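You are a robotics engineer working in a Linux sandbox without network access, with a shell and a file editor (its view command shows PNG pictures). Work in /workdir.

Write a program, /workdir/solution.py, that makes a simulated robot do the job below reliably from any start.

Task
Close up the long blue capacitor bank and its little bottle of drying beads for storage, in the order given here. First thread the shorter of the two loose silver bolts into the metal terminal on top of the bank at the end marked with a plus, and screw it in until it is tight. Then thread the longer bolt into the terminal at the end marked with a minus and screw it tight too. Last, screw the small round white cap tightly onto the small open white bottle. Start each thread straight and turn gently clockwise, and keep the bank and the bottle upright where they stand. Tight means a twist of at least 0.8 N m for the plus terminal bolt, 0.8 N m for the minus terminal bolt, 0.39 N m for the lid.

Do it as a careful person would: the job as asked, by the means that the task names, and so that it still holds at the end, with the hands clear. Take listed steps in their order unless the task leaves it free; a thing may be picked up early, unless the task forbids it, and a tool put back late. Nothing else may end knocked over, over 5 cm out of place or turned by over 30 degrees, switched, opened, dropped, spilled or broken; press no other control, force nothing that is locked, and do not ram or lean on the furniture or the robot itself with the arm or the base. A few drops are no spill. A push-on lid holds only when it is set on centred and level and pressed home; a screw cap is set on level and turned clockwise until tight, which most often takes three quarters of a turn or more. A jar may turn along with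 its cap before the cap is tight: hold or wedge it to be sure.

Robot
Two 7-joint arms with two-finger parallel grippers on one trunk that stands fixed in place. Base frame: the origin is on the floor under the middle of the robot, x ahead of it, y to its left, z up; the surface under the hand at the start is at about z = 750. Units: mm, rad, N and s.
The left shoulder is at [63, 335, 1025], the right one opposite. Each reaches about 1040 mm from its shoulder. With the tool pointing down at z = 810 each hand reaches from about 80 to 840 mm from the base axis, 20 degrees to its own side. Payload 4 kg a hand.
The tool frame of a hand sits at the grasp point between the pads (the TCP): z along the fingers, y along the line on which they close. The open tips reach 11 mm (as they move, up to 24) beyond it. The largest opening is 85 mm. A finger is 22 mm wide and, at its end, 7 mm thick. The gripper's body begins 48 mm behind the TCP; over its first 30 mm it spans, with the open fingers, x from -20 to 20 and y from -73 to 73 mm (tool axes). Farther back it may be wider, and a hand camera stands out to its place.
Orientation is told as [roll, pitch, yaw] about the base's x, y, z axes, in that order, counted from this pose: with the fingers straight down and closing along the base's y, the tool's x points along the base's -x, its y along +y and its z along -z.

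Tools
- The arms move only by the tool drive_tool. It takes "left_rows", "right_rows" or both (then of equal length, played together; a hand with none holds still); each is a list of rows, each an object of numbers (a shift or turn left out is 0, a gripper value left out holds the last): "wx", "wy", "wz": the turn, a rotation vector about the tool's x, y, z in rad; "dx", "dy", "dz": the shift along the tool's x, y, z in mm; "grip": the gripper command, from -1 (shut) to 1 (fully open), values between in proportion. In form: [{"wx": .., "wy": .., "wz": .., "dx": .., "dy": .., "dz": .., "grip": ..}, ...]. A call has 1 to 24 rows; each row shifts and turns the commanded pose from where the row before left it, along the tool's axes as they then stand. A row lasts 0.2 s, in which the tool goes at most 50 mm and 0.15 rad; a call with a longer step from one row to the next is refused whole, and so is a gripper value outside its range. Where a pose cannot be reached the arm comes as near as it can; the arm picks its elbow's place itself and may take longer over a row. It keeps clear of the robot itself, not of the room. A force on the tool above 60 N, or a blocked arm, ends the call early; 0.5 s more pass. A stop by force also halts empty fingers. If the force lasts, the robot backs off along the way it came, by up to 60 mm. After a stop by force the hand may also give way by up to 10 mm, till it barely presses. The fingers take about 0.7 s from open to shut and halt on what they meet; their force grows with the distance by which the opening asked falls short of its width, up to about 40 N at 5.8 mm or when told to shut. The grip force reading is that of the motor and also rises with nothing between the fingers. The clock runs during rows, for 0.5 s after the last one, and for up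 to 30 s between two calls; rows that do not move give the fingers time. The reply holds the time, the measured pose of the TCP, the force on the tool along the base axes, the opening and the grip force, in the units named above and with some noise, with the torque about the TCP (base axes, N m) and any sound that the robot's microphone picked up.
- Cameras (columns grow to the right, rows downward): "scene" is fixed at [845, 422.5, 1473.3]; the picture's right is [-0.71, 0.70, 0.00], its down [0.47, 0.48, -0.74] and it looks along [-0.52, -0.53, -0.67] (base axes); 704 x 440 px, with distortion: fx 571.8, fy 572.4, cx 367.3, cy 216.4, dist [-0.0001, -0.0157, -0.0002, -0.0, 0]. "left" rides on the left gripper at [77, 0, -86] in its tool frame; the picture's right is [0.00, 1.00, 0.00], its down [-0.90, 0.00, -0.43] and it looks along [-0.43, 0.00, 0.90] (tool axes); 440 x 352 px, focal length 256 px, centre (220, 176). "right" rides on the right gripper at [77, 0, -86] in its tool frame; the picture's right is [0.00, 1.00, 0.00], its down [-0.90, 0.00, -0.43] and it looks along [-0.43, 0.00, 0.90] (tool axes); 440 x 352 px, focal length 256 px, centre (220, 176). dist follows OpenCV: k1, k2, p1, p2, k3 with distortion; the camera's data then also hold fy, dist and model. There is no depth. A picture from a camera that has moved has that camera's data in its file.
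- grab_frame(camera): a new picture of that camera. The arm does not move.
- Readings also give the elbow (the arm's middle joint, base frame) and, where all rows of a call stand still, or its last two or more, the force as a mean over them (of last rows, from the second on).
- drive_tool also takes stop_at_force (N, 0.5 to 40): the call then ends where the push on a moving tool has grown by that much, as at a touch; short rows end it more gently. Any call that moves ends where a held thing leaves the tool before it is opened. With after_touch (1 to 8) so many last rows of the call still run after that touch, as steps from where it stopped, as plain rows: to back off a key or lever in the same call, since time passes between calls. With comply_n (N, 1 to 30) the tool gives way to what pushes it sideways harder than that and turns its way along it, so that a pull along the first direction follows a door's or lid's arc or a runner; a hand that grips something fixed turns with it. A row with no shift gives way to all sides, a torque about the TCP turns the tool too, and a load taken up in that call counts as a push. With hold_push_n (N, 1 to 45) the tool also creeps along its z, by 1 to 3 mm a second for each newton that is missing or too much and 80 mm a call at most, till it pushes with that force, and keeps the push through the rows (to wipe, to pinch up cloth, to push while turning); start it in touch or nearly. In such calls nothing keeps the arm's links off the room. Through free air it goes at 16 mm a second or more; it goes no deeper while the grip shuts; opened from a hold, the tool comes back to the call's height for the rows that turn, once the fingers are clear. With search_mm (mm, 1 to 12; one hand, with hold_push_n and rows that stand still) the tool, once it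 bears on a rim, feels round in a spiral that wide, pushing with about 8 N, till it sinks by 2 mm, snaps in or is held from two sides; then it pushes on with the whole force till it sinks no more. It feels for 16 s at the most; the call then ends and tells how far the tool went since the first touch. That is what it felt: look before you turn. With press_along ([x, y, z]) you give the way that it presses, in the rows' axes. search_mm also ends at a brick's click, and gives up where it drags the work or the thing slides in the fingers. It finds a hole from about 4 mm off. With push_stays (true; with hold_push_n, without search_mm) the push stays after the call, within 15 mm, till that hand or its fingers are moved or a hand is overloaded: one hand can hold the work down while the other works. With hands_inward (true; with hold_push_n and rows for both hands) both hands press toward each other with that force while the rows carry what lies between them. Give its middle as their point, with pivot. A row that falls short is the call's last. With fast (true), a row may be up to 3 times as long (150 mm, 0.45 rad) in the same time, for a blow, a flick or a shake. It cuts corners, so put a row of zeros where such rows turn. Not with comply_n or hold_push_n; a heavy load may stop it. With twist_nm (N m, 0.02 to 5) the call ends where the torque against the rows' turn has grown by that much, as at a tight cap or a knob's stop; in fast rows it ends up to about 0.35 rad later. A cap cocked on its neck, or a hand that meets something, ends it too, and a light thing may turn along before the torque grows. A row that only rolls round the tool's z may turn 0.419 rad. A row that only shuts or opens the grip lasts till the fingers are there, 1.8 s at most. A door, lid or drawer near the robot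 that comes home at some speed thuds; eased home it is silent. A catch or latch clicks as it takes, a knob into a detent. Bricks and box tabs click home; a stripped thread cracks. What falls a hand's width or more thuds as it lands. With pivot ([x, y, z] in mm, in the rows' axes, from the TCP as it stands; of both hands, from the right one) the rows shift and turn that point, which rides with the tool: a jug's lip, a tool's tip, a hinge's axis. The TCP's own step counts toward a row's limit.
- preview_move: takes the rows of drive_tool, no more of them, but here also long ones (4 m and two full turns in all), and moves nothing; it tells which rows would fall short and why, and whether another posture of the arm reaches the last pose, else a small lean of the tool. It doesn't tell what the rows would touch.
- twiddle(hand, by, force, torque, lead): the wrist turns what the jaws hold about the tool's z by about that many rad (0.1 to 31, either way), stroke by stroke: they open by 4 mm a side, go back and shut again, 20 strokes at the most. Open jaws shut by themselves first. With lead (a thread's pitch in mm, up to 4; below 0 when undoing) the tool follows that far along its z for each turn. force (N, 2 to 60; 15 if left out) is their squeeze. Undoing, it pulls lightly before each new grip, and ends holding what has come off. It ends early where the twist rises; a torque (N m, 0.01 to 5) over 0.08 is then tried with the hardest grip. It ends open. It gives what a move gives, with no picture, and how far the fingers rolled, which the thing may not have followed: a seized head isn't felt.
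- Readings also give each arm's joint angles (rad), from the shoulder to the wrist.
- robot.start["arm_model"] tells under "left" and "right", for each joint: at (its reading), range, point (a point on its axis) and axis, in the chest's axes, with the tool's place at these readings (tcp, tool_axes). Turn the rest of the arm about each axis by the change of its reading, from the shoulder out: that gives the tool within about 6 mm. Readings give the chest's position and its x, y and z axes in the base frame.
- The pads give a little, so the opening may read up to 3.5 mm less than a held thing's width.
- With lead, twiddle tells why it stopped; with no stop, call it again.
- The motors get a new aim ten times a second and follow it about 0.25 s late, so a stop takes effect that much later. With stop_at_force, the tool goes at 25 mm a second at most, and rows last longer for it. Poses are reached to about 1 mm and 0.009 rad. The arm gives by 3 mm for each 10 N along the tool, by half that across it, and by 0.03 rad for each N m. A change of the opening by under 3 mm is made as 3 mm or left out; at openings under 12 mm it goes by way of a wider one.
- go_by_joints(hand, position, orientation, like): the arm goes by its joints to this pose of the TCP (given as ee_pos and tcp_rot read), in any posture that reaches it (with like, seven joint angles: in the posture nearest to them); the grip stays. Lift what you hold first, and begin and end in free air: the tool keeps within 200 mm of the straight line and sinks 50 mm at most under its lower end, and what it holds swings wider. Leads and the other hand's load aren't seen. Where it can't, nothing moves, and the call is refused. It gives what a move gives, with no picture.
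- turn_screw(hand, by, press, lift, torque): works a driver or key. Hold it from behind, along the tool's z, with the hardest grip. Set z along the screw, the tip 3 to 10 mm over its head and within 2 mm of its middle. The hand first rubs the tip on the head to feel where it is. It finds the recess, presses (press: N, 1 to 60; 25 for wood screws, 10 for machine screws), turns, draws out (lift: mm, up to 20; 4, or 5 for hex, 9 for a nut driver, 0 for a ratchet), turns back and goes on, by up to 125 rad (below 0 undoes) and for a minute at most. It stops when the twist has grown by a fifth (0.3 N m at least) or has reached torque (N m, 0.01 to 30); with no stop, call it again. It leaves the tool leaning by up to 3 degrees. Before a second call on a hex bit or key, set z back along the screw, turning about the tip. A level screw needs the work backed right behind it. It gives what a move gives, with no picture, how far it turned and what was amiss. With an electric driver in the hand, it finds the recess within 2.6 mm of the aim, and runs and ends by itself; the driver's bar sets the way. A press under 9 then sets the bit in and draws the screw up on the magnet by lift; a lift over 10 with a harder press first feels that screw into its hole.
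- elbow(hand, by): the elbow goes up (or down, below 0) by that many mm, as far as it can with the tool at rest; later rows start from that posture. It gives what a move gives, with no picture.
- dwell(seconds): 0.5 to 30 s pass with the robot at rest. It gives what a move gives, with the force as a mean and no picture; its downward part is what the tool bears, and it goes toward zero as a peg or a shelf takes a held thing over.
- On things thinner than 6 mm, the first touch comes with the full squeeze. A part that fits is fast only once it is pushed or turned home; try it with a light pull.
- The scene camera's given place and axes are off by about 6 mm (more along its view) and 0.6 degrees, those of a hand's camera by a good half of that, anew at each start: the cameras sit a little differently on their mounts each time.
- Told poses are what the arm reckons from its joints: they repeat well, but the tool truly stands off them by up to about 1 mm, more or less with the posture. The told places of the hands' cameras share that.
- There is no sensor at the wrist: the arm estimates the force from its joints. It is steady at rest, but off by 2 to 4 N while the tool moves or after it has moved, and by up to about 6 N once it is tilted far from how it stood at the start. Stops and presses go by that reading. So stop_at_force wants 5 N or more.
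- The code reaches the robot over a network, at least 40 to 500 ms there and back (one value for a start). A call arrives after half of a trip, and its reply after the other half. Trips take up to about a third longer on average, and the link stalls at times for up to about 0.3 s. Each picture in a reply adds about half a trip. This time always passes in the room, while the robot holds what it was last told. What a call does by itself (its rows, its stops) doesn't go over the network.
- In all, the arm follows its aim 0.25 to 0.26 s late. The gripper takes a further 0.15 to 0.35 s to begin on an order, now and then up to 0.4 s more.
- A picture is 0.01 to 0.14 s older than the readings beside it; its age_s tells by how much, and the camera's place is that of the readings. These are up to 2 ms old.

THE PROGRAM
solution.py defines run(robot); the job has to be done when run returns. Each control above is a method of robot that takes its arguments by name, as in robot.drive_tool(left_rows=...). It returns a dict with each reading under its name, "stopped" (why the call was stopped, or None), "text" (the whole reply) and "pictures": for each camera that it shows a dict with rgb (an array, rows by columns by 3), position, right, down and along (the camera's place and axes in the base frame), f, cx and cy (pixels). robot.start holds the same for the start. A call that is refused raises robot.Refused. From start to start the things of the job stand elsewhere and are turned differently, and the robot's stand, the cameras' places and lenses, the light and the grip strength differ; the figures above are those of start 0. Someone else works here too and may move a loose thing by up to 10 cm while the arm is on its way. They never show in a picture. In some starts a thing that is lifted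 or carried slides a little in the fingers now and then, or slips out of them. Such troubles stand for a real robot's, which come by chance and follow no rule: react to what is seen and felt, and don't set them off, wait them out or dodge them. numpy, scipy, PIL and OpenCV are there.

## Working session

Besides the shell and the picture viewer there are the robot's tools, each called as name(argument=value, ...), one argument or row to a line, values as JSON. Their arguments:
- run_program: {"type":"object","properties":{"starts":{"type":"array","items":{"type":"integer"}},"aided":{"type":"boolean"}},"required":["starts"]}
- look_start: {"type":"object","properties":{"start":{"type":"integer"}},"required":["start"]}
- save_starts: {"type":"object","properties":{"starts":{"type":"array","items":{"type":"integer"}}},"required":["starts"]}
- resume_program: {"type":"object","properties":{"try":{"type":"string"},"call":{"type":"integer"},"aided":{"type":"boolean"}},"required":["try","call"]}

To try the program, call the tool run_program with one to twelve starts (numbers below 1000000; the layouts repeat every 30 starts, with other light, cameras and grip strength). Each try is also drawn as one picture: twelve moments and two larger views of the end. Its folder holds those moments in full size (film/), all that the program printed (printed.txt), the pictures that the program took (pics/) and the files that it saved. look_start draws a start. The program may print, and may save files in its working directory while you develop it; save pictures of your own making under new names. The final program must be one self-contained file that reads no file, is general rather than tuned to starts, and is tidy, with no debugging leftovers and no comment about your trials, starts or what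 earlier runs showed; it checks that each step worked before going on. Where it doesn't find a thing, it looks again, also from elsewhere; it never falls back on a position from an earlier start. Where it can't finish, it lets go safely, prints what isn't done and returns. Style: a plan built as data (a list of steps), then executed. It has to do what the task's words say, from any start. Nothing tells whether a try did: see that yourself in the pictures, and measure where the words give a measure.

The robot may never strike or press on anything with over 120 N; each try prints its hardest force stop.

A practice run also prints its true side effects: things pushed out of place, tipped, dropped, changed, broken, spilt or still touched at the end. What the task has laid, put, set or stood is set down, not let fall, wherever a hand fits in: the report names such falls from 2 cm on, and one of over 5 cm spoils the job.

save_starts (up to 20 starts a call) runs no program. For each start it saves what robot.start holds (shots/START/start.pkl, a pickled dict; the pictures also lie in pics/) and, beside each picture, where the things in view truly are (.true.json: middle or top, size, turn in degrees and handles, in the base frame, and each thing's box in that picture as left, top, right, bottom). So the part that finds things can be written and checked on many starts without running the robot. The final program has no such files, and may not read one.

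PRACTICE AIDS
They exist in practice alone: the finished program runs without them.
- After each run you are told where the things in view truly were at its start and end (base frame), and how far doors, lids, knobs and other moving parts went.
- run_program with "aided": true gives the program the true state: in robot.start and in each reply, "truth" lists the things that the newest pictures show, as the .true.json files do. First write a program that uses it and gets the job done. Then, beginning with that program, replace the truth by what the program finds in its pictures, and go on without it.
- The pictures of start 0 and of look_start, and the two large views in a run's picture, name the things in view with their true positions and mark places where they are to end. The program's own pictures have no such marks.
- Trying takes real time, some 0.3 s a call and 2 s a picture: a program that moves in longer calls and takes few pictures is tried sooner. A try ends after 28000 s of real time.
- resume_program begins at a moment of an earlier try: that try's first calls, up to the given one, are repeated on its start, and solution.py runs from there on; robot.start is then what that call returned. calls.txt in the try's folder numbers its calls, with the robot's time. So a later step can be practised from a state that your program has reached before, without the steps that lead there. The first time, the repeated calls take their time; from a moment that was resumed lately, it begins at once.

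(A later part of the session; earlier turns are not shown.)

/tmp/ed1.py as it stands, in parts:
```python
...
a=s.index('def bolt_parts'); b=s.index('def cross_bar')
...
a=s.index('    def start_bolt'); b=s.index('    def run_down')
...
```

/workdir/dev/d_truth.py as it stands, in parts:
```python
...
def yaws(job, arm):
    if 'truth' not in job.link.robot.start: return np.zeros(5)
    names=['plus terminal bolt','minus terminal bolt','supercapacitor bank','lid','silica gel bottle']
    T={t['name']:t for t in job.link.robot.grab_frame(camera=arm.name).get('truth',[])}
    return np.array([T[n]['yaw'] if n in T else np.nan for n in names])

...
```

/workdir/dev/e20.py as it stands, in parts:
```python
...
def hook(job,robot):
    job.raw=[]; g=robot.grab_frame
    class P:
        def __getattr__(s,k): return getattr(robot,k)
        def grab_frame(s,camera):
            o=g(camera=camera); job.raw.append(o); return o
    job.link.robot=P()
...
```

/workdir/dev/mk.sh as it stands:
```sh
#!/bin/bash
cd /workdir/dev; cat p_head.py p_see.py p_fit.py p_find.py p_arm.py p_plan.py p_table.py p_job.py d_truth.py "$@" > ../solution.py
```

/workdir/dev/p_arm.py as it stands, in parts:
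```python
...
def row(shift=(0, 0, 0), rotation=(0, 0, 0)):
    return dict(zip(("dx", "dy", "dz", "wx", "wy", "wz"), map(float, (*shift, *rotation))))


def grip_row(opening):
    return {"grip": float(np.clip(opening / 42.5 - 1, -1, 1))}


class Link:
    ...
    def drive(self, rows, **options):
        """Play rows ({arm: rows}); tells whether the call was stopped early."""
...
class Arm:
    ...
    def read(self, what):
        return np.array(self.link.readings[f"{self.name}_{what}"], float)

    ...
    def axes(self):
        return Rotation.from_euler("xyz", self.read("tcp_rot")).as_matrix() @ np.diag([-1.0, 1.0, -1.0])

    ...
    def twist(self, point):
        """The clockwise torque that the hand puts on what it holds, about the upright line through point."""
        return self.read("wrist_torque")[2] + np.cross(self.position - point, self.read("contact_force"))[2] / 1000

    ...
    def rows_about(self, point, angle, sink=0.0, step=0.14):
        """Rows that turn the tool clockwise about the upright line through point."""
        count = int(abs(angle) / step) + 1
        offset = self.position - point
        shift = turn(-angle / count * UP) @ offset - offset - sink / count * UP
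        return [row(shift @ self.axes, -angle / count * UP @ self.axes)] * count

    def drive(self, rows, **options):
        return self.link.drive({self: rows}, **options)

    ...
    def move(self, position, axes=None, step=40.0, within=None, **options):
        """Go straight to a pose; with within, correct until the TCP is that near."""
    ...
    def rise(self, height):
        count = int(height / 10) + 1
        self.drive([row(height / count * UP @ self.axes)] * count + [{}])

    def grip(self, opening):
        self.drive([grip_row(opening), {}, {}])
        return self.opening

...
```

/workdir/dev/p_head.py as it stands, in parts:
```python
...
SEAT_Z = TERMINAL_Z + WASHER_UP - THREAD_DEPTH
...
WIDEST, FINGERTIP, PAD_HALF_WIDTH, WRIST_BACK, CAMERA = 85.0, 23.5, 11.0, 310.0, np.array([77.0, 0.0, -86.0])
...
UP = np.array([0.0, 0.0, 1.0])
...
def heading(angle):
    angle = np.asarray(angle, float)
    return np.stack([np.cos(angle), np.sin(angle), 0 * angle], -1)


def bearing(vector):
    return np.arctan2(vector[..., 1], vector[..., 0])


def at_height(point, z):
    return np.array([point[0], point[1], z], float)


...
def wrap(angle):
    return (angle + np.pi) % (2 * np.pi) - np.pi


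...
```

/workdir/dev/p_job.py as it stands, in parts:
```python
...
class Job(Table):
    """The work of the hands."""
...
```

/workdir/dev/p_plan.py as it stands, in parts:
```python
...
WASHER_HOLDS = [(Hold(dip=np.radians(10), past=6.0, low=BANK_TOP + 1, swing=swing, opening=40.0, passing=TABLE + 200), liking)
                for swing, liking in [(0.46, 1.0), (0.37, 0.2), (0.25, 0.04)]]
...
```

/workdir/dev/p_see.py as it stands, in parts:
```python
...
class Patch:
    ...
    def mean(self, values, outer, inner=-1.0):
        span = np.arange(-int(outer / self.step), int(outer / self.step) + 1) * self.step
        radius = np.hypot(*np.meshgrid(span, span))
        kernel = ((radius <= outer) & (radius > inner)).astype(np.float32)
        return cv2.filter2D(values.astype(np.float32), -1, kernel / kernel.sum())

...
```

resume_program(
  try="056_start322",
  call=185,
  aided=true,
)

```text
start 322: the program ran to its end; ended at 502 s after 42 calls; force stops 0; side effects: plus washer is still touched; picture: runs/064_start322/film.png
truly, at the start (base frame, mm): supercapacitor bank middle [402.0, -132.0, 821.0], turned -95.0 degrees; silica gel bottle middle [399.0, 238.0, 782.0], turned 130.0 degrees; plus terminal bolt middle [330.0, -180.0, 776.0], turned 90.0 degrees; minus terminal bolt middle [330.0, -20.0, 784.0], turned 90.0 degrees; plus terminal washer middle [330.0, -180.0, 758.0], slid to -0.2 (shut 0.0, open 27.0); minus terminal nut middle [330.0, -20.0, 765.0], turned to 90.0 degrees (shut 0.0, open 12470.0); minus terminal washer middle [330.0, -20.0, 758.0], slid to -0.2 (shut 0.0, open 43.0); lid middle [320.0, 120.0, 756.0], turned 90.0 degrees; insulating tape middle [570.0, 150.0, 759.0], turned 90.0 degrees
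truly, at the end (base frame, mm): supercapacitor bank middle [402.0, -131.0, 821.0], turned -96.0 degrees; silica gel bottle middle [399.0, 238.0, 782.0], turned 130.0 degrees; plus terminal bolt middle [419.0, 27.0, 911.0], turned 157.0 degrees; plus terminal nut middle [419.0, 27.0, 900.0], turned to 90.0 degrees (shut 0.0, open 7862.0); plus terminal washer middle [419.0, 27.0, 894.0], slid to -0.1 (shut 0.0, open 27.0); minus terminal bolt middle [330.0, -20.0, 784.0], turned 90.0 degrees; lid middle [320.0, 120.0, 756.0], turned 90.0 degrees; insulating tape middle [570.0, 150.0, 759.0], turned 90.0 degrees; multimeter middle [740.0, -235.0, 766.0], turned 83.0 degrees; multimeter range dial middle [756.0, -237.0, 784.0], turned to 54.0 degrees (shut 0.0, open 180.0)
truly, parts that move: plus terminal washer slides from 0 (shut) to 27 (open) mm: -0.2 at the start, -0.2 to 0 on the way, -0.1 at the end; minus terminal nut turns from 0 (shut) to 12470 (open) degrees: 90 at the start, 90 to 90 on the way, 90 at the end; minus terminal washer slides from 0 (shut) to 43 (open) mm: -0.2 at the start, -0.2 to -0.2 on the way, -0.2 at the end; plus terminal nut turns from 0 (shut) to 7862 (open) degrees: 90 at the start, 90 to 90 on the way, 90 at the end; plus spring washer slides from 0 (shut) to 28 (open) mm: 0.3 at the start, 0.3 to 0.3 on the way, 0.3 at the end; multimeter range dial turns from 0 (shut) to 180 (open) degrees: 54 at the start, 54 to 54 on the way, 54 at the end
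0 [0, 0, 0, 0, 0, 0, 0, 0, 0, 0, 0, 0, 0, 0, 0, 0]
0 [-3, -7, -11, -14, -12, -7, -3, 1, 6, 9, 13, 16, 13, 9, 4, 0]
0 [6, 8, 12, 16, 12, 7, 3, 1, -3, -6, -10, -13, -11, -7, -2, 2]
0 [28, 28, 28, 28, 28, 28, 28, 28, 28, 28, 28, 28, 28, 28, 28, 28]
1 [0, 0, 0, 1, 1, 1, 0, 0, 0, 0, 0, -1, -1, 0, 0, 0]
1 [-4, -8, -11, -13, -11, -7, -4, -1, 3, 5, 9, 13, 9, 7, 3, 1]
1 [3, 7, 11, 13, 11, 7, 3, -2, -5, -9, -13, -16, -12, -8, -3, 0]
1 [28, 28, 28, 28, 28, 28, 28, 28, 28, 28, 28, 28, 28, 28, 28, 28]
```

resume_program(
  try="056_start307",
  call=184,
  aided=true,
)

```text
start 307: the program ran to its end; ended at 524 s after 42 calls; force stops 0; side effects: plus washer is still touched; picture: runs/065_start307/film.png
truly, at the start (base frame, mm): supercapacitor bank middle [513.0, -166.0, 821.0], turned -176.0 degrees; silica gel bottle middle [303.0, 324.0, 782.0], turned 157.0 degrees; minus terminal bolt middle [380.0, -70.0, 784.0], turned 90.0 degrees; plus terminal bolt middle [380.0, -230.0, 776.0], turned 90.0 degrees; minus terminal nut middle [380.0, -70.0, 765.0], turned to 90.0 degrees (shut 0.0, open 12470.0); plus terminal washer middle [380.0, -230.0, 758.0], slid to -0.2 (shut 0.0, open 27.0); minus terminal washer middle [380.0, -70.0, 758.0], slid to -0.2 (shut 0.0, open 43.0); lid middle [370.0, 70.0, 756.0], turned 90.0 degrees; steel parts dish middle [650.0, 295.0, 771.0], turned 90.0 degrees; insulating tape middle [620.0, 100.0, 759.0], turned 90.0 degrees
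truly, at the end (base frame, mm): supercapacitor bank middle [512.0, -166.0, 821.0], turned -176.0 degrees; silica gel bottle middle [303.0, 324.0, 782.0], turned 157.0 degrees; plus terminal bolt middle [671.0, -157.0, 911.0], turned 93.0 degrees; plus terminal nut middle [671.0, -157.0, 900.0], turned to 90.0 degrees (shut 0.0, open 7862.0); plus terminal washer middle [671.0, -157.0, 894.0], slid to -0.1 (shut 0.0, open 27.0); multimeter hold button middle [773.0, -307.0, 781.0], slid to -0.0 (shut 0.0, open 2.0); multimeter range dial middle [806.0, -287.0, 784.0], turned to 54.0 degrees (shut 0.0, open 180.0); multimeter middle [790.0, -285.0, 766.0], turned 83.0 degrees; black clip lead middle [863.0, -193.0, 752.0]; nine-volt battery middle [730.0, 65.0, 774.0], turned 100.0 degrees; black probe-end clip lever middle [758.0, -381.0, 761.0], turned to 3.1 degrees (shut 0.0, open 38.0); black probe-end clip middle [759.0, -378.0, 755.0], turned -101.0 degrees; insulating tape middle [620.0, 100.0, 759.0], turned 90.0 degrees; nine-volt battery middle [718.0, 115.0, 774.0], turned 75.0 degrees; minus terminal bolt middle [380.0, -70.0, 784.0], turned 90.0 degrees; minus terminal nut middle [380.0, -70.0, 765.0], turned to 90.0 degrees (shut 0.0, open 12470.0)
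truly, parts that move: minus terminal nut turns from 0 (shut) to 12470 (open) degrees: 90 at the start, 90 to 90 on the way, 90 at the end; plus terminal washer slides from 0 (shut) to 27 (open) mm: -0.2 at the start, -0.2 to -0 on the way, -0.1 at the end; minus terminal washer slides from 0 (shut) to 43 (open) mm: -0.2 at the start, -0.2 to -0.2 on the way, -0.2 at the end; disc case lid turns from 0 (shut) to 175 (open) degrees: -0 at the start, -0 to -0 on the way, -0 at the end; multimeter range dial turns from 0 (shut) to 180 (open) degrees: 54 at the start, 54 to 54 on the way, 54 at the end; plus terminal nut turns from 0 (shut) to 7862 (open) degrees: 90 at the start, 90 to 90 on the way, 90 at the end; multimeter hold button slides from 0 (shut) to 2 (open) mm: -0 at the start, -0 to -0 on the way, -0 at the end; black probe-end clip lever turns from 0 (shut) to 38 (open) degrees: 3.1 at the start, 3.1 to 3.1 on the way, 3.1 at the end
0 [0, 0, 0, 0, 0, 0, 0, 0, 0, 0, 0, 0, 0, 0, 0, 0]
0 [-7, -12, -15, -18, -16, -11, -5, 1, 2, 8, 10, 14, 9, 3, 0, -4]
0 [3, 6, 9, 11, 9, 6, 3, 1, -2, -5, -8, -11, -9, -6, -4, -1]
0 [28, 28, 28, 28, 28, 28, 28, 28, 28, 28, 28, 28, 28, 28, 28, 28]
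1 [0, 0, 0, 0, 0, 0, 0, 0, 0, -1, -1, -1, -1, -1, -1, 0]
1 [-5, -11, -13, -16, -12, -7, -3, 2, 4, 9, 13, 16, 12, 8, 3, -1]
1 [2, 5, 6, 10, 7, 4, 3, 1, -4, -7, -8, -11, -9, -6, -3, -2]
1 [28, 28, 28, 28, 28, 28, 28, 28, 28, 28, 28, 28, 28, 28, 28, 28]
```

```bash
cd /workdir/dev; cat > e64.py <<'E'

def run(robot):
    job=Job(robot); hook(job,robot)
    h,t=sorted(job.arms,key=lambda a:abs(a.axes[2,2]))
    u=heading(h.angle); B=np.c_[u,np.cross(UP,u),UP]
    h.grip(0); t.grip(0)
    for arm,k in ((t,1),(h,0)):
        other=job.other(arm); R=[]; d=B[:,k]; r0=(arm.position-other.position)@d
        def step(s):
            job.link.drive({arm:[row(s*d@arm.axes)]*3,other:[row(-s*d@other.axes)]*3})
            R.append([10*((arm.position-other.position)@d-r0),arm.read('contact_force')@d,other.read('contact_force')@d])
        for s in (1,-1):
            for i in range(26):
                step(s)
                if s*R[-1][0]>(45 if s>0 else 25) or abs(R[-1][1])>52: break
        while R[-1][1]>2: step(1)
        for r in np.array(R).T: print(k,*r.round().astype(int).tolist())
E
./mk.sh e64.py
```

```text
(no output)
```

resume_program(
  try="056_start322",
  call=185,
)

```text
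start 322: the program ran to its end; ended at 540 s after 72 calls; force stops 0; side effects: plus washer is still touched; picture: runs/066_start322/film.png
truly, at the start (base frame, mm): supercapacitor bank middle [402.0, -132.0, 821.0], turned -95.0 degrees; silica gel bottle middle [399.0, 238.0, 782.0], turned 130.0 degrees; plus terminal bolt middle [330.0, -180.0, 776.0], turned 90.0 degrees; minus terminal bolt middle [330.0, -20.0, 784.0], turned 90.0 degrees; plus terminal washer middle [330.0, -180.0, 758.0], slid to -0.2 (shut 0.0, open 27.0); minus terminal nut middle [330.0, -20.0, 765.0], turned to 90.0 degrees (shut 0.0, open 12470.0); minus terminal washer middle [330.0, -20.0, 758.0], slid to -0.2 (shut 0.0, open 43.0); lid middle [320.0, 120.0, 756.0], turned 90.0 degrees; insulating tape middle [570.0, 150.0, 759.0], turned 90.0 degrees
truly, at the end (base frame, mm): supercapacitor bank middle [402.0, -131.0, 821.0], turned -95.0 degrees; silica gel bottle middle [399.0, 238.0, 782.0], turned 130.0 degrees; plus terminal bolt middle [416.0, 27.0, 911.0], turned 159.0 degrees; plus terminal nut middle [416.0, 27.0, 900.0], turned to 90.0 degrees (shut 0.0, open 7862.0); plus terminal washer middle [416.0, 27.0, 894.0], slid to 0.0 (shut 0.0, open 27.0); minus terminal bolt middle [330.0, -20.0, 784.0], turned 90.0 degrees; lid middle [320.0, 120.0, 756.0], turned 90.0 degrees; insulating tape middle [570.0, 150.0, 759.0], turned 90.0 degrees; multimeter middle [740.0, -235.0, 766.0], turned 83.0 degrees
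truly, parts that move: plus terminal washer slides from 0 (shut) to 27 (open) mm: -0.2 at the start, -0.2 to 0 on the way, 0 at the end; minus terminal nut turns from 0 (shut) to 12470 (open) degrees: 90 at the start, 90 to 90 on the way, 90 at the end; minus terminal washer slides from 0 (shut) to 43 (open) mm: -0.2 at the start, -0.2 to -0.2 on the way, -0.2 at the end; plus terminal nut turns from 0 (shut) to 7862 (open) degrees: 90 at the start, 90 to 90 on the way, 90 at the end; plus spring washer slides from 0 (shut) to 28 (open) mm: 0.3 at the start, 0.3 to 0.3 on the way, 0.3 at the end; multimeter range dial turns from 0 (shut) to 180 (open) degrees: 54 at the start, 54 to 54 on the way, 54 at the end
1 0 3 7 11 10 15 21 34 38 41 45 43 43 42 40 35 38 35 34 32 30 28 23 22 18 16 11 8 -10 -20 -21 -25 -24 -23 -21 -20 -18 -16 -13 -12 -9
1 -6 -11 -15 -19 -23 -28 -32 -35 -39 -41 -43 -41 -39 -36 -32 -27 -21 -16 -10 -7 -2 1 5 10 14 19 24 29 30 34 37 38 35 31 26 23 18 15 9 6 2
1 4 12 16 20 24 28 32 36 41 44 45 42 35 30 25 21 17 11 7 3 -1 -4 -9 -14 -19 -21 -26 -31 -32 -33 -34 -37 -35 -34 -31 -30 -24 -17 -13 -7 -3
0 1 7 9 9 12 35 70 70 70 70 69 66 62 61 62 59 52 51 46 17 -15 -29 -31 -29 -26 -24 -24 -21 -20
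0 -1 -9 -14 -20 -26 -28 -29 -23 -19 -13 -7 -2 3 9 14 19 23 29 33 33 33 36 30 26 21 16 11 5 0
0 10 14 19 24 27 31 34 29 22 19 11 7 0 -3 -8 -13 -17 -23 -28 -30 -32 -33 -31 -29 -24 -19 -15 -8 -3
```

resume_program(
  try="056_start307",
  call=184,
)

```text
start 307: the program ran to its end; ended at 575 s after 77 calls; force stops 0; side effects: supercap is still touched; plus washer is still touched; picture: runs/067_start307/film.png
truly, at the start (base frame, mm): supercapacitor bank middle [513.0, -166.0, 821.0], turned -176.0 degrees; silica gel bottle middle [303.0, 324.0, 782.0], turned 157.0 degrees; minus terminal bolt middle [380.0, -70.0, 784.0], turned 90.0 degrees; plus terminal bolt middle [380.0, -230.0, 776.0], turned 90.0 degrees; minus terminal nut middle [380.0, -70.0, 765.0], turned to 90.0 degrees (shut 0.0, open 12470.0); plus terminal washer middle [380.0, -230.0, 758.0], slid to -0.2 (shut 0.0, open 27.0); minus terminal washer middle [380.0, -70.0, 758.0], slid to -0.2 (shut 0.0, open 43.0); lid middle [370.0, 70.0, 756.0], turned 90.0 degrees; steel parts dish middle [650.0, 295.0, 771.0], turned 90.0 degrees; insulating tape middle [620.0, 100.0, 759.0], turned 90.0 degrees
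truly, at the end (base frame, mm): supercapacitor bank middle [508.0, -163.0, 821.0], turned -174.0 degrees; silica gel bottle middle [303.0, 324.0, 782.0], turned 157.0 degrees; plus terminal bolt middle [666.0, -147.0, 911.0], turned 96.0 degrees; plus terminal nut middle [666.0, -147.0, 900.0], turned to 90.0 degrees (shut 0.0, open 7862.0); plus terminal washer middle [666.0, -147.0, 894.0], slid to 0.0 (shut 0.0, open 27.0); multimeter middle [790.0, -285.0, 766.0], turned 83.0 degrees; black clip lead middle [863.0, -193.0, 752.0]; insulating tape middle [620.0, 100.0, 759.0], turned 90.0 degrees; nine-volt battery middle [718.0, 115.0, 774.0], turned 75.0 degrees; minus terminal bolt middle [380.0, -70.0, 784.0], turned 90.0 degrees; minus terminal nut middle [380.0, -70.0, 765.0], turned to 90.0 degrees (shut 0.0, open 12470.0); minus terminal washer middle [380.0, -70.0, 758.0], slid to -0.2 (shut 0.0, open 43.0); black test probe middle [728.0, -443.0, 756.0], turned 57.0 degrees; adapter minus wire middle [920.0, -416.0, 752.0]; pliers middle [1062.0, -151.0, 756.0], turned -99.0 degrees; pliers handle middle [1083.0, -153.0, 756.0], turned to 5.0 degrees (shut 0.0, open 34.0)
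truly, parts that move: minus terminal nut turns from 0 (shut) to 12470 (open) degrees: 90 at the start, 90 to 90 on the way, 90 at the end; plus terminal washer slides from 0 (shut) to 27 (open) mm: -0.2 at the start, -0.2 to -0 on the way, 0 at the end; minus terminal washer slides from 0 (shut) to 43 (open) mm: -0.2 at the start, -0.2 to -0.2 on the way, -0.2 at the end; plus terminal nut turns from 0 (shut) to 7862 (open) degrees: 90 at the start, 90 to 90 on the way, 90 at the end; plus spring washer slides from 0 (shut) to 28 (open) mm: 0.3 at the start, 0.3 to 0.3 on the way, 0.3 at the end; multimeter hold button slides from 0 (shut) to 2 (open) mm: -0 at the start, -0 to -0 on the way, -0 at the end; multimeter range dial turns from 0 (shut) to 180 (open) degrees: 54 at the start, 54 to 54 on the way, 54 at the end; black probe-end clip lever turns from 0 (shut) to 38 (open) degrees: 3.1 at the start, 3.1 to 3.1 on the way, 3.1 at the end
1 0 3 8 10 15 22 26 28 29 31 35 34 34 35 40 39 42 44 45 45 44 40 41 37 35 36 32 32 27 23 18 14 11 7 5 1 -4 -5 -9 -9 -11 -13 -16 -19 -20 -20 -18 -17 -16 -15 -14 -11
1 -5 -13 -17 -22 -26 -28 -29 -28 -30 -30 -31 -1 -7 -14 -20 -21 -28 -31 -30 -30 -24 -16 -11 -6 -1 4 9 14 17 20 24 27 27 27 28 28 -2 5 12 16 22 26 29 30 31 30 29 22 17 11 6 0
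1 5 7 10 13 18 21 24 27 31 34 37 1 4 8 13 18 21 25 29 26 22 20 16 12 7 2 -3 -7 -11 -15 -19 -22 -25 -28 -31 -33 -2 -6 -9 -13 -15 -19 -23 -26 -30 -26 -22 -20 -16 -12 -11 -7
0 0 1 3 1 8 29 54 55 56 56 56 53 51 51 48 46 46 40 40 27 -3 -22 -39
0 -7 -15 -21 -26 -30 -30 -32 -26 -20 -15 -10 -5 0 3 7 12 16 22 26 30 29 30 0
0 6 9 14 17 21 26 29 26 21 16 12 8 3 -1 -5 -9 -13 -19 -24 -27 -30 -31 -1
```

```bash
cd /workdir/dev; cat > e65.py <<'E'

def run(robot):
    job=Job(robot); hook(job,robot)
    holder,turner=sorted(job.arms,key=lambda a:abs(a.axes[2,2]))
    hold=WASHER_HOLDS[0][0]
    ct=at_height(turner.position,SEAT_Z)
    ch=at_height(holder.position+holder.axes@[-PAD_HALF_WIDTH,0,FINGERTIP]-hold.past*heading(holder.angle),SEAT_Z)
    C={holder:ch,turner:ct}; A={a:a.angle for a in job.arms}
    def yaw():
        y=yaws(job,turner); return y[0]-y[2]
    def sweep(grip,rest,size=0.04):
        job.link.drive({a:[grip_row(grip),{},{}] for a in C}); R=[]
        for i in range(int(0.45/size)):
            job.link.drive({a:a.rows_about(C[a],size,step=size+0.001)+[{}]*rest for a in C}); R.append([a.twist(C[a]) for a in C])
        job.link.drive({a:[grip_row(40),{},{}] for a in C})
        job.link.drive({a:a.rows_about(C[a],wrap(a.angle-A[a]))+[{}] for a in C})
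        R=np.array(R); print(grip,rest,size,yaw(),R.mean(0).round(2),R.sum(1).mean().round(2),(R.sum(1)*100).round().astype(int).tolist())
    print(yaw())
    for g,r,s in [(40,0,.04),(40,3,.04),(40,0,.11),(0,0,.04),(0,0,.04),(0,3,.04),(0,0,.04),(0,3,.04),(0,0,.11),(0,0,.11),(0,0,.11),(40,0,.04),(40,0,.11)]: sweep(g,r,s)
E
./mk.sh e65.py
```

```text
(no output)
```

resume_program(
  try="056_start322",
  call=185,
  aided=true,
)

```text
start 322: the program ran to its end; ended at 647 s after 161 calls; force stops 0; side effects: supercap is still touched; picture: runs/068_start322/film.png
truly, at the start (base frame, mm): supercapacitor bank middle [402.0, -132.0, 821.0], turned -95.0 degrees; silica gel bottle middle [399.0, 238.0, 782.0], turned 130.0 degrees; plus terminal bolt middle [330.0, -180.0, 776.0], turned 90.0 degrees; minus terminal bolt middle [330.0, -20.0, 784.0], turned 90.0 degrees; plus terminal washer middle [330.0, -180.0, 758.0], slid to -0.2 (shut 0.0, open 27.0); minus terminal nut middle [330.0, -20.0, 765.0], turned to 90.0 degrees (shut 0.0, open 12470.0); minus terminal washer middle [330.0, -20.0, 758.0], slid to -0.2 (shut 0.0, open 43.0); lid middle [320.0, 120.0, 756.0], turned 90.0 degrees; insulating tape middle [570.0, 150.0, 759.0], turned 90.0 degrees
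truly, at the end (base frame, mm): supercapacitor bank middle [401.0, -131.0, 821.0], turned -96.0 degrees; silica gel bottle middle [399.0, 238.0, 782.0], turned 130.0 degrees; plus terminal bolt middle [418.0, 27.0, 911.0], turned 143.0 degrees; plus terminal nut middle [418.0, 27.0, 900.0], turned to 90.0 degrees (shut 0.0, open 7862.0); plus spring washer middle [418.0, 27.0, 896.0], slid to 0.3 (shut 0.0, open 28.0); plus terminal washer middle [418.0, 27.0, 894.0], slid to -0.1 (shut 0.0, open 27.0); minus terminal bolt middle [330.0, -20.0, 784.0], turned 90.0 degrees; lid middle [320.0, 120.0, 756.0], turned 90.0 degrees; insulating tape middle [570.0, 150.0, 759.0], turned 90.0 degrees; multimeter middle [740.0, -235.0, 766.0], turned 83.0 degrees; multimeter range dial middle [756.0, -237.0, 784.0], turned to 54.0 degrees (shut 0.0, open 180.0)
truly, parts that move: plus terminal washer slides from 0 (shut) to 27 (open) mm: -0.2 at the start, -0.2 to -0 on the way, -0.1 at the end; minus terminal nut turns from 0 (shut) to 12470 (open) degrees: 90 at the start, 90 to 90 on the way, 90 at the end; minus terminal washer slides from 0 (shut) to 43 (open) mm: -0.2 at the start, -0.2 to -0.2 on the way, -0.2 at the end; plus terminal nut turns from 0 (shut) to 7862 (open) degrees: 90 at the start, 90 to 90 on the way, 90 at the end; plus spring washer slides from 0 (shut) to 28 (open) mm: 0.3 at the start, 0.3 to 0.3 on the way, 0.3 at the end; multimeter range dial turns from 0 (shut) to 180 (open) degrees: 54 at the start, 54 to 54 on the way, 54 at the end
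252.0
40 0 0.04 252.0 [ 0.09 -0.02] 0.07 [7, 21, 5, 3, 0, 4, -13, 12, 15, 21, 1]
40 3 0.04 252.0 [ 0.02 -0.02] -0.0 [20, 21, 14, -3, 6, 4, -11, -15, 1, -16, -26]
40 0 0.11 252.0 [ 0.03 -0.1 ] -0.07 [-11, 13, -12, -18]
0 0 0.04 241.0 [0.25 0.3 ] 0.55 [46, 47, 14, 52, 55, 73, 54, 78, 57, 70, 57]
0 0 0.04 240.0 [0.36 0.33] 0.7 [75, 54, 53, 60, 63, 63, 86, 93, 89, 74, 54]
0 3 0.04 240.0 [0.34 0.33] 0.67 [93, 84, 88, 57, 53, 54, 74, 83, 66, 67, 14]
0 0 0.04 240.0 [0.41 0.28] 0.69 [87, 71, 66, 54, 52, 79, 69, 96, 82, 66, 41]
0 3 0.04 240.0 [0.34 0.3 ] 0.64 [100, 80, 51, 60, 18, 29, 54, 85, 88, 79, 55]
0 0 0.11 240.0 [0.34 0.2 ] 0.53 [38, 56, 71, 49]
0 0 0.11 240.0 [0.27 0.24] 0.52 [55, 35, 98, 18]
0 0 0.11 239.0 [0.27 0.22] 0.49 [52, 27, 59, 58]
40 0 0.04 239.0 [-0.   -0.07] -0.07 [-4, -9, -7, 15, -17, -16, -12, -3, -11, -15, -1]
40 0 0.11 239.0 [0.05 0.01] 0.06 [6, -5, 20, 2]
```

resume_program(
  try="056_start307",
  call=184,
  aided=true,
)

```text
start 307: the program ran to its end; ended at 684 s after 161 calls; force stops 0; side effects: supercap is still touched; picture: runs/069_start307/film.png
truly, at the start (base frame, mm): supercapacitor bank middle [513.0, -166.0, 821.0], turned -176.0 degrees; silica gel bottle middle [303.0, 324.0, 782.0], turned 157.0 degrees; minus terminal bolt middle [380.0, -70.0, 784.0], turned 90.0 degrees; plus terminal bolt middle [380.0, -230.0, 776.0], turned 90.0 degrees; minus terminal nut middle [380.0, -70.0, 765.0], turned to 90.0 degrees (shut 0.0, open 12470.0); plus terminal washer middle [380.0, -230.0, 758.0], slid to -0.2 (shut 0.0, open 27.0); minus terminal washer middle [380.0, -70.0, 758.0], slid to -0.2 (shut 0.0, open 43.0); lid middle [370.0, 70.0, 756.0], turned 90.0 degrees; steel parts dish middle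 [650.0, 295.0, 771.0], turned 90.0 degrees; insulating tape middle [620.0, 100.0, 759.0], turned 90.0 degrees
truly, at the end (base frame, mm): supercapacitor bank middle [512.0, -165.0, 821.0], turned -176.0 degrees; silica gel bottle middle [303.0, 324.0, 782.0], turned 157.0 degrees; plus terminal bolt middle [670.0, -156.0, 911.0], turned 82.0 degrees; plus terminal nut middle [670.0, -156.0, 900.0], turned to 90.0 degrees (shut 0.0, open 7862.0); plus spring washer middle [670.0, -156.0, 896.0], slid to 0.3 (shut 0.0, open 28.0); plus terminal washer middle [670.0, -156.0, 894.0], slid to -0.1 (shut 0.0, open 27.0); multimeter hold button middle [773.0, -307.0, 781.0], slid to -0.0 (shut 0.0, open 2.0); multimeter middle [790.0, -285.0, 766.0], turned 83.0 degrees; multimeter range dial middle [806.0, -287.0, 784.0], turned to 54.0 degrees (shut 0.0, open 180.0); black clip lead middle [863.0, -193.0, 752.0]; insulating tape middle [620.0, 100.0, 759.0], turned 90.0 degrees; black probe-end clip middle [759.0, -378.0, 755.0], turned -101.0 degrees; nine-volt battery middle [718.0, 115.0, 774.0], turned 75.0 degrees; minus terminal washer middle [380.0, -70.0, 758.0], slid to -0.2 (shut 0.0, open 43.0); black test probe middle [728.0, -443.0, 756.0], turned 57.0 degrees; adapter minus wire middle [920.0, -416.0, 752.0]
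truly, parts that move: minus terminal nut turns from 0 (shut) to 12470 (open) degrees: 90 at the start, 90 to 90 on the way, 90 at the end; plus terminal washer slides from 0 (shut) to 27 (open) mm: -0.2 at the start, -0.2 to 0 on the way, -0.1 at the end; minus terminal washer slides from 0 (shut) to 43 (open) mm: -0.2 at the start, -0.2 to -0.2 on the way, -0.2 at the end; plus terminal nut turns from 0 (shut) to 7862 (open) degrees: 90 at the start, 90 to 90 on the way, 90 at the end; plus spring washer slides from 0 (shut) to 28 (open) mm: 0.3 at the start, 0.3 to 0.3 on the way, 0.3 at the end; multimeter hold button slides from 0 (shut) to 2 (open) mm: -0 at the start, -0 to -0 on the way, -0 at the end; multimeter range dial turns from 0 (shut) to 180 (open) degrees: 54 at the start, 54 to 54 on the way, 54 at the end; black probe-end clip lever turns from 0 (shut) to 38 (open) degrees: 3.1 at the start, 3.1 to 3.1 on the way, 3.1 at the end
269.0
40 0 0.04 269.0 [0.35 0.01] 0.36 [29, 41, 25, 66, 37, 39, 23, 21, 32, 41, 37]
40 3 0.04 269.0 [0.39 0.04] 0.43 [24, 52, 50, 44, 32, 54, 53, 37, 46, 33, 48]
40 0 0.11 269.0 [0.32 0.05] 0.37 [34, 58, 27, 28]
0 0 0.04 259.0 [0.63 0.33] 0.96 [72, 86, 87, 91, 85, 145, 134, 102, 79, 93, 78]
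0 0 0.04 258.0 [0.74 0.28] 1.02 [73, 63, 101, 99, 101, 115, 145, 95, 104, 122, 108]
0 3 0.04 259.0 [0.66 0.28] 0.94 [64, 70, 116, 107, 101, 111, 100, 122, 92, 67, 89]
0 0 0.04 258.0 [0.68 0.33] 1.0 [64, 96, 101, 91, 101, 126, 111, 112, 117, 81, 107]
0 3 0.04 258.0 [0.77 0.23] 1.0 [61, 68, 106, 90, 120, 115, 132, 110, 115, 106, 79]
0 0 0.11 258.0 [0.66 0.28] 0.93 [94, 122, 99, 58]
0 0 0.11 258.0 [0.69 0.33] 1.02 [56, 136, 133, 83]
0 0 0.11 258.0 [0.65 0.35] 1.0 [80, 101, 124, 95]
40 0 0.04 258.0 [0.5  0.01] 0.51 [37, 69, 49, 59, 50, 43, 53, 54, 24, 56, 66]
40 0 0.11 258.0 [0.53 0.01] 0.54 [60, 44, 37, 74]
```

```bash
cd /workdir/dev; cat > e66.py <<'E'

def run(robot):
    job=Job(robot); hook(job,robot)
    holder,turner=sorted(job.arms,key=lambda a:abs(a.axes[2,2]))
    hold=WASHER_HOLDS[0][0]
    ct=at_height(turner.position,SEAT_Z)
    ch=at_height(holder.position+holder.axes@[-PAD_HALF_WIDTH,0,FINGERTIP]-hold.past*heading(holder.angle),SEAT_Z)
    C={holder:ch,turner:ct}; home={a:(a.position,a.axes) for a in C}
    def sweep(arms,grip,level=None):
        job.link.drive({a:[grip_row(grip),{},{}] for a in arms})
        s=job.link.drive({a:a.rows_about(C[a],0.4 if level is None else 0.2,step=0.03) for a in arms},**(dict(twist_nm=level) if level else {}))
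        why=job.link.readings['stopped']; T=sum(a.twist(C[a]) for a in arms)
        job.link.drive({a:[grip_row(40),{},{}] for a in arms})
        job.link.drive({a:a.rows_about(C[a],wrap(a.angle-bearing(np.cross(home[a][1][:,1],-UP))))+[{}] for a in arms})
        for a in arms: a.move(*home[a],within=0.6)
        return s,why,T
    for i in range(2): sweep(list(C),0)
    def stair(arms,grip,level):
        L=[]; last=None
        for i in range(18):
            s,why,T=sweep(arms,grip,level); L.append(round(level*100)); level=max(0.02,level+(0.04 if s else -0.04)); last=why or last
        print(len(arms),grip,L,np.mean(L[5:]).round(),last)
    stair(list(C),0,0.5)
    holder.move(holder.position-70*heading(holder.angle)+12*UP)
    stair([turner],0,0.5); stair([turner],40,0.12)
E
./mk.sh e66.py
```

```text
(no output)
```

resume_program(
  try="056_start322",
  call=185,
)

```text
start 322: the program ran to its end; ended at 1023 s after 380 calls; force stops 0; side effects: none; picture: runs/070_start322/film.png
truly, at the start (base frame, mm): supercapacitor bank middle [402.0, -132.0, 821.0], turned -95.0 degrees; silica gel bottle middle [399.0, 238.0, 782.0], turned 130.0 degrees; plus terminal bolt middle [330.0, -180.0, 776.0], turned 90.0 degrees; minus terminal bolt middle [330.0, -20.0, 784.0], turned 90.0 degrees; plus terminal washer middle [330.0, -180.0, 758.0], slid to -0.2 (shut 0.0, open 27.0); minus terminal nut middle [330.0, -20.0, 765.0], turned to 90.0 degrees (shut 0.0, open 12470.0); minus terminal washer middle [330.0, -20.0, 758.0], slid to -0.2 (shut 0.0, open 43.0); lid middle [320.0, 120.0, 756.0], turned 90.0 degrees; insulating tape middle [570.0, 150.0, 759.0], turned 90.0 degrees
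truly, at the end (base frame, mm): supercapacitor bank middle [401.0, -131.0, 821.0], turned -96.0 degrees; plus terminal bolt middle [418.0, 27.0, 911.0], turned 143.0 degrees; plus terminal nut middle [418.0, 27.0, 900.0], turned to 90.0 degrees (shut 0.0, open 7862.0); plus spring washer middle [418.0, 27.0, 896.0], slid to 0.3 (shut 0.0, open 28.0); plus terminal washer middle [418.0, 27.0, 894.0], slid to -0.1 (shut 0.0, open 27.0); minus terminal bolt middle [330.0, -20.0, 784.0], turned 90.0 degrees; minus terminal nut middle [330.0, -20.0, 765.0], turned to 90.0 degrees (shut 0.0, open 12470.0); minus terminal washer middle [330.0, -20.0, 758.0], slid to -0.2 (shut 0.0, open 43.0); insulating tape middle [570.0, 150.0, 759.0], turned 90.0 degrees; multimeter middle [740.0, -235.0, 766.0], turned 83.0 degrees; multimeter range dial middle [756.0, -237.0, 784.0], turned to 54.0 degrees (shut 0.0, open 180.0)
truly, parts that move: plus terminal washer slides from 0 (shut) to 27 (open) mm: -0.2 at the start, -0.2 to 0 on the way, -0.1 at the end; minus terminal nut turns from 0 (shut) to 12470 (open) degrees: 90 at the start, 90 to 90 on the way, 90 at the end; minus terminal washer slides from 0 (shut) to 43 (open) mm: -0.2 at the start, -0.2 to -0.2 on the way, -0.2 at the end; plus terminal nut turns from 0 (shut) to 7862 (open) degrees: 90 at the start, 90 to 90 on the way, 90 at the end; plus spring washer slides from 0 (shut) to 28 (open) mm: 0.3 at the start, 0.3 to 0.3 on the way, 0.3 at the end; multimeter range dial turns from 0 (shut) to 180 (open) degrees: 54 at the start, 54 to 54 on the way, 54 at the end
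2 0 [50, 54, 50, 54, 50, 54, 50, 54, 50, 46, 50, 54, 50, 54, 58, 62, 58, 62] 54.0 stopped in row 6 (left hand): the torque grew by the amount asked; the commanded pose is now the measured one
1 0 [50, 54, 58, 54, 58, 54, 50, 54, 50, 46, 50, 54, 58, 54, 50, 54, 58, 54] 53.0 stopped in row 3 (right hand): the torque grew by the amount asked; the commanded pose is now the measured one
1 40 [12, 8, 12, 8, 12, 8, 12, 8, 4, 8, 12, 8, 12, 8, 12, 8, 4, 2] 8.0 stopped in row 3 (right hand): the torque grew by the amount asked; the commanded pose is now the measured one
```

resume_program(
  try="056_start307",
  call=184,
)

```text
start 307: the program ran to its end; ended at 1097 s after 387 calls; force stops 0; side effects: none; picture: runs/071_start307/film.png
truly, at the start (base frame, mm): supercapacitor bank middle [513.0, -166.0, 821.0], turned -176.0 degrees; silica gel bottle middle [303.0, 324.0, 782.0], turned 157.0 degrees; minus terminal bolt middle [380.0, -70.0, 784.0], turned 90.0 degrees; plus terminal bolt middle [380.0, -230.0, 776.0], turned 90.0 degrees; minus terminal nut middle [380.0, -70.0, 765.0], turned to 90.0 degrees (shut 0.0, open 12470.0); plus terminal washer middle [380.0, -230.0, 758.0], slid to -0.2 (shut 0.0, open 27.0); minus terminal washer middle [380.0, -70.0, 758.0], slid to -0.2 (shut 0.0, open 43.0); lid middle [370.0, 70.0, 756.0], turned 90.0 degrees; steel parts dish middle [650.0, 295.0, 771.0], turned 90.0 degrees; insulating tape middle [620.0, 100.0, 759.0], turned 90.0 degrees
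truly, at the end (base frame, mm): supercapacitor bank middle [513.0, -165.0, 821.0], turned -177.0 degrees; silica gel bottle middle [303.0, 324.0, 782.0], turned 157.0 degrees; plus terminal bolt middle [671.0, -157.0, 911.0], turned 81.0 degrees; plus terminal nut middle [671.0, -157.0, 900.0], turned to 90.0 degrees (shut 0.0, open 7862.0); plus spring washer middle [671.0, -157.0, 896.0], slid to 0.3 (shut 0.0, open 28.0); plus terminal washer middle [671.0, -157.0, 894.0], slid to -0.1 (shut 0.0, open 27.0); multimeter hold button middle [773.0, -307.0, 781.0], slid to -0.0 (shut 0.0, open 2.0); multimeter range dial middle [806.0, -287.0, 784.0], turned to 54.0 degrees (shut 0.0, open 180.0); multimeter middle [790.0, -285.0, 766.0], turned 83.0 degrees; insulating tape middle [620.0, 100.0, 759.0], turned 90.0 degrees; black clip lead middle [863.0, -193.0, 752.0]; nine-volt battery middle [718.0, 115.0, 774.0], turned 75.0 degrees; minus terminal bolt middle [380.0, -70.0, 784.0], turned 90.0 degrees; black probe-end clip lever middle [758.0, -381.0, 761.0], turned to 3.1 degrees (shut 0.0, open 38.0); black probe-end clip middle [759.0, -378.0, 755.0], turned -101.0 degrees; black test probe middle [728.0, -443.0, 756.0], turned 57.0 degrees
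truly, parts that move: minus terminal nut turns from 0 (shut) to 12470 (open) degrees: 90 at the start, 90 to 90 on the way, 90 at the end; plus terminal washer slides from 0 (shut) to 27 (open) mm: -0.2 at the start, -0.2 to 0 on the way, -0.1 at the end; minus terminal washer slides from 0 (shut) to 43 (open) mm: -0.2 at the start, -0.2 to -0.2 on the way, -0.2 at the end; plus terminal nut turns from 0 (shut) to 7862 (open) degrees: 90 at the start, 90 to 90 on the way, 90 at the end; plus spring washer slides from 0 (shut) to 28 (open) mm: 0.3 at the start, 0.3 to 0.3 on the way, 0.3 at the end; multimeter hold button slides from 0 (shut) to 2 (open) mm: -0 at the start, -0 to -0 on the way, -0 at the end; multimeter range dial turns from 0 (shut) to 180 (open) degrees: 54 at the start, 54 to 54 on the way, 54 at the end; black probe-end clip lever turns from 0 (shut) to 38 (open) degrees: 3.1 at the start, 3.1 to 3.1 on the way, 3.1 at the end
2 0 [50, 46, 42, 46, 50, 54, 50, 54, 50, 46, 50, 46, 50, 46, 42, 46, 50, 54] 49.0 stopped in row 7 (right hand): the torque grew by the amount asked; the commanded pose is now the measured one
1 0 [50, 54, 50, 46, 42, 46, 42, 46, 50, 46, 42, 46, 42, 46, 42, 46, 42, 46] 45.0 stopped in row 3 (right hand): the torque grew by the amount asked; the commanded pose is now the measured one
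1 40 [12, 16, 12, 16, 12, 8, 4, 8, 12, 8, 4, 8, 12, 8, 4, 8, 12, 8] 8.0 stopped in row 2 (right hand): the torque grew by the amount asked; the commanded pose is now the measured one
```

```bash
cd /workdir/dev; cat > e67.py <<'E'

def run(robot):
    job=Job(robot); hook(job,robot)
    holder,turner=sorted(job.arms,key=lambda a:abs(a.axes[2,2]))
    hold=WASHER_HOLDS[0][0]
    ct=at_height(turner.position,SEAT_Z)
    ch=at_height(holder.position+holder.axes@[-PAD_HALF_WIDTH,0,FINGERTIP]-hold.past*heading(holder.angle),SEAT_Z)
    home={a:(a.position,a.axes) for a in job.arms}; C={holder:ch,turner:ct}; A={a:a.angle for a in job.arms}
    def yaw(tag):
        y=yaws(job,turner); print(tag,y[0]-y[2],y[2],end='; ')
    def back(opening):
        job.link.drive({holder:[grip_row(40),{},{}],turner:[grip_row(opening),{},{}]})
        job.link.drive({a:a.rows_about(C[a],wrap(a.angle-A[a]))+[{}] for a in job.arms})
        holder.move(*home[holder],within=0.6)
    def sweep(top,rows=23,press=0,opening=40,fly=()):
        for a in C:
            if a not in fly: a.grip(0)
        if press: turner.drive([{}]*4,hold_push_n=press,push_stays=True); print('F',turner.read('contact_force'),end=' ')
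        R={holder:[dict(r) for r in holder.rows_about(ch,0.44,step=0.44/(rows-0.5))]+[{}],turner:[row(rotation=-top/rows*UP@turner.axes) for i in range(rows)]+[{}]}
        for a in fly: R[a][0]['grip']=-1.0
        job.link.drive(R)
        if press: print('F',turner.read('contact_force'),end=' '); turner.rise(press*0.3)
        back(opening)
    yaw('start')
    for i in range(3): sweep(0.44); yaw('slow')
    for i in range(4): sweep(0.44,6,fly=[turner]); yaw('fly t')
    for i in range(4): sweep(0.44,6,fly=[holder]); yaw('fly h')
    p,ax=home[turner]
    turner.move(at_height(p,p[2]+40.2),ax,within=0.5)
    for i in range(3): sweep(1.3,opening=25); yaw('hex')
    for i in range(3): sweep(2.4,6,opening=25); yaw('hex quick')
    for press in (20,20,35,35):
        turner.move(at_height(p,p[2]+40.2),ax,within=0.5)
        sweep(1.3,press=press,opening=25); yaw(f'hex press {press}')
E
./mk.sh e67.py
```

```text
(no output)
```

resume_program(
  try="056_start307",
  call=184,
  aided=true,
)

```text
start 307: the program ran to its end; ended at 833 s after 193 calls; force stops 0; side effects: none; picture: runs/072_start307/film.png
truly, at the start (base frame, mm): supercapacitor bank middle [513.0, -166.0, 821.0], turned -176.0 degrees; silica gel bottle middle [303.0, 324.0, 782.0], turned 157.0 degrees; minus terminal bolt middle [380.0, -70.0, 784.0], turned 90.0 degrees; plus terminal bolt middle [380.0, -230.0, 776.0], turned 90.0 degrees; minus terminal nut middle [380.0, -70.0, 765.0], turned to 90.0 degrees (shut 0.0, open 12470.0); plus terminal washer middle [380.0, -230.0, 758.0], slid to -0.2 (shut 0.0, open 27.0); minus terminal washer middle [380.0, -70.0, 758.0], slid to -0.2 (shut 0.0, open 43.0); lid middle [370.0, 70.0, 756.0], turned 90.0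 degrees; steel parts dish middle [650.0, 295.0, 771.0], turned 90.0 degrees; insulating tape middle [620.0, 100.0, 759.0], turned 90.0 degrees
truly, at the end (base frame, mm): supercapacitor bank middle [512.0, -165.0, 821.0], turned -177.0 degrees; silica gel bottle middle [303.0, 324.0, 782.0], turned 157.0 degrees; plus terminal nut middle [671.0, -157.0, 900.0], turned to 90.0 degrees (shut 0.0, open 7862.0); plus spring washer middle [671.0, -157.0, 896.0], slid to 0.3 (shut 0.0, open 28.0); plus terminal bolt middle [671.0, -157.0, 911.0], turned 81.0 degrees; plus terminal washer middle [671.0, -157.0, 894.0], slid to -0.1 (shut 0.0, open 27.0); multimeter hold button middle [773.0, -307.0, 781.0], slid to -0.0 (shut 0.0, open 2.0); multimeter middle [790.0, -285.0, 766.0], turned 83.0 degrees; multimeter range dial middle [806.0, -287.0, 784.0], turned to 54.0 degrees (shut 0.0, open 180.0); black banana plug middle [849.0, -282.0, 783.0], turned 83.0 degrees; black clip lead middle [863.0, -193.0, 752.0]; red banana plug middle [846.0, -301.0, 783.0], turned 83.0 degrees; insulating tape middle [620.0, 100.0, 759.0], turned 90.0 degrees; nine-volt battery middle [718.0, 115.0, 774.0], turned 75.0 degrees; black probe-end clip lever middle [758.0, -381.0, 761.0], turned to 3.1 degrees (shut 0.0, open 38.0); black probe-end clip middle [759.0, -378.0, 755.0], turned -101.0 degrees
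truly, parts that move: minus terminal nut turns from 0 (shut) to 12470 (open) degrees: 90 at the start, 90 to 90 on the way, 90 at the end; plus terminal washer slides from 0 (shut) to 27 (open) mm: -0.2 at the start, -0.2 to 0 on the way, -0.1 at the end; minus terminal washer slides from 0 (shut) to 43 (open) mm: -0.2 at the start, -0.2 to -0.2 on the way, -0.2 at the end; plus terminal nut turns from 0 (shut) to 7862 (open) degrees: 90 at the start, 90 to 90 on the way, 90 at the end; plus spring washer slides from 0 (shut) to 28 (open) mm: 0.3 at the start, 0.3 to 0.3 on the way, 0.3 at the end; multimeter hold button slides from 0 (shut) to 2 (open) mm: -0 at the start, -0 to -0 on the way, -0 at the end; multimeter range dial turns from 0 (shut) to 180 (open) degrees: 54 at the start, 54 to 54 on the way, 54 at the end; black probe-end clip lever turns from 0 (shut) to 38 (open) degrees: 3.1 at the start, 3.1 to 3.1 on the way, 3.1 at the end
start 269.0 -176.0; slow 258.0 -176.0; slow 258.0 -176.0; slow 258.0 -176.0; fly t 257.0 -176.0; fly t 258.0 -177.0; fly t 258.0 -177.0; fly t 258.0 -177.0; fly h 258.0 -177.0; fly h 258.0 -177.0; fly h 258.0 -177.0; fly h 258.0 -177.0; hex 258.0 -177.0; hex 258.0 -177.0; hex 258.0 -177.0; hex quick 258.0 -177.0; hex quick 258.0 -177.0; hex quick 258.0 -177.0; F [-3.9 -2.3 18. ] F [-0.2 -3.3  7.4] hex press 20 258.0 -177.0; F [-6.5 -1.4 18.9] F [ 0.3 -1.8  7.3] hex press 20 258.0 -177.0; F [-6.1 -2.1 24.5] F [-0.8 -2.8  1. ] hex press 35 258.0 -177.0; F [-3.4  2.6 17.3] F [-0.7 -0.1  1.5] hex press 35 258.0 -177.0;
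```

```bash
cd /workdir/dev; python - <<'P'
t=open('e67.py').read()
t=t.replace("if press: turner.drive([{}]*4,hold_push_n=press,push_stays=True); print('F',turner.read('contact_force'),end=' ')",
"""if press:
            for i in range(7):
                f=turner.read('contact_force'); d=np.r_[0.4*f[:2],np.clip(0.4*(f[2]-press),-8,8)]
                turner.drive([row(d/4@turner.axes)]*4+[{}])
            print('F',turner.read('contact_force').round(),holder.read('contact_force').round(),end=' ')""")
t=t.replace("print('F',turner.read('contact_force'),end=' '); turner.rise(press*0.3)","print('F',turner.read('contact_force').round(),turner.opening,end=' '); turner.rise(press*0.5)")
t=t[:t.index("    for i in range(4): sweep(0.44,6,fly=[turner])")]+"""    p,ax=home[turner]
    for press in (25,25,45,45,45):
        turner.move(at_height(p,p[2]+40.2),ax,within=0.5)
        sweep(2.2,press=press,opening=25); yaw(f'hex press {press}'); print()
"""
open('e68.py','w').write(t)
P
./mk.sh e68.py
```

```text
(no output)
```

resume_program(
  try="056_start307",
  call=184,
  aided=true,
)

```text
start 307: the program ran to its end; ended at 681 s after 116 calls; force stops 0; side effects: none; picture: runs/073_start307/film.png
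truly, at the start (base frame, mm): supercapacitor bank middle [513.0, -166.0, 821.0], turned -176.0 degrees; silica gel bottle middle [303.0, 324.0, 782.0], turned 157.0 degrees; minus terminal bolt middle [380.0, -70.0, 784.0], turned 90.0 degrees; plus terminal bolt middle [380.0, -230.0, 776.0], turned 90.0 degrees; minus terminal nut middle [380.0, -70.0, 765.0], turned to 90.0 degrees (shut 0.0, open 12470.0); plus terminal washer middle [380.0, -230.0, 758.0], slid to -0.2 (shut 0.0, open 27.0); minus terminal washer middle [380.0, -70.0, 758.0], slid to -0.2 (shut 0.0, open 43.0); lid middle [370.0, 70.0, 756.0], turned 90.0 degrees; steel parts dish middle [650.0, 295.0, 771.0], turned 90.0 degrees; insulating tape middle [620.0, 100.0, 759.0], turned 90.0 degrees
truly, at the end (base frame, mm): supercapacitor bank middle [511.0, -168.0, 821.0], turned -177.0 degrees; silica gel bottle middle [303.0, 324.0, 782.0], turned 157.0 degrees; plus terminal nut middle [670.0, -161.0, 900.0], turned to 66.3 degrees (shut 0.0, open 7862.0); plus spring washer middle [670.0, -161.0, 896.0], slid to 0.2 (shut 0.0, open 28.0); plus terminal washer middle [670.0, -161.0, 894.0], slid to -0.1 (shut 0.0, open 27.0); plus terminal bolt middle [670.0, -161.0, 911.0], turned 80.0 degrees; multimeter hold button middle [773.0, -307.0, 781.0], slid to -0.0 (shut 0.0, open 2.0); multimeter middle [790.0, -285.0, 766.0], turned 83.0 degrees; multimeter range dial middle [806.0, -287.0, 784.0], turned to 54.0 degrees (shut 0.0, open 180.0); black banana plug middle [849.0, -282.0, 783.0], turned 83.0 degrees; black clip lead middle [863.0, -193.0, 752.0]; red banana plug middle [846.0, -301.0, 783.0], turned 83.0 degrees; insulating tape middle [620.0, 100.0, 759.0], turned 90.0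 degrees; black probe-end clip lever middle [758.0, -381.0, 761.0], turned to 3.1 degrees (shut 0.0, open 38.0); nine-volt battery middle [718.0, 115.0, 774.0], turned 75.0 degrees; black probe-end clip middle [759.0, -378.0, 755.0], turned -101.0 degrees
truly, parts that move: minus terminal nut turns from 0 (shut) to 12470 (open) degrees: 90 at the start, 90 to 90 on the way, 90 at the end; plus terminal washer slides from 0 (shut) to 27 (open) mm: -0.2 at the start, -0.2 to 0 on the way, -0.1 at the end; minus terminal washer slides from 0 (shut) to 43 (open) mm: -0.2 at the start, -0.2 to -0.2 on the way, -0.2 at the end; plus terminal nut turns from 0 (shut) to 7862 (open) degrees: 90 at the start, 66.3 to 96.1 on the way, 66.3 at the end; plus spring washer slides from 0 (shut) to 28 (open) mm: 0.3 at the start, 0.2 to 0.3 on the way, 0.2 at the end; multimeter hold button slides from 0 (shut) to 2 (open) mm: -0 at the start, -0 to -0 on the way, -0 at the end; multimeter range dial turns from 0 (shut) to 180 (open) degrees: 54 at the start, 54 to 54 on the way, 54 at the end; black probe-end clip lever turns from 0 (shut) to 38 (open) degrees: 3.1 at the start, 3.1 to 3.1 on the way, 3.1 at the end
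start 269.0 -176.0; slow 258.0 -176.0; slow 258.0 -176.0; slow 258.0 -176.0; F [-1. -1. 23.] [0. 2. 2.] F [7. 4. 8.] 16.8 hex press 25 258.0 -177.0; 
F [ 1.  0. 24.] [-4.  0.  2.] F [-1. -0.  9.] 16.8 hex press 25 258.0 -177.0; 
F [-2. -1. 28.] [-4.  1.  2.] F [-3. -3.  2.] 17.3 hex press 45 258.0 -177.0; 
F [-1. -0. 28.] [-4.  0.  2.] F [-2. -2.  2.] 17.3 hex press 45 258.0 -177.0; 
F [ 1.  0. 27.] [-4.  0.  2.] F [-3. -3.  3.] 17.3 hex press 45 257.0 -177.0;
```

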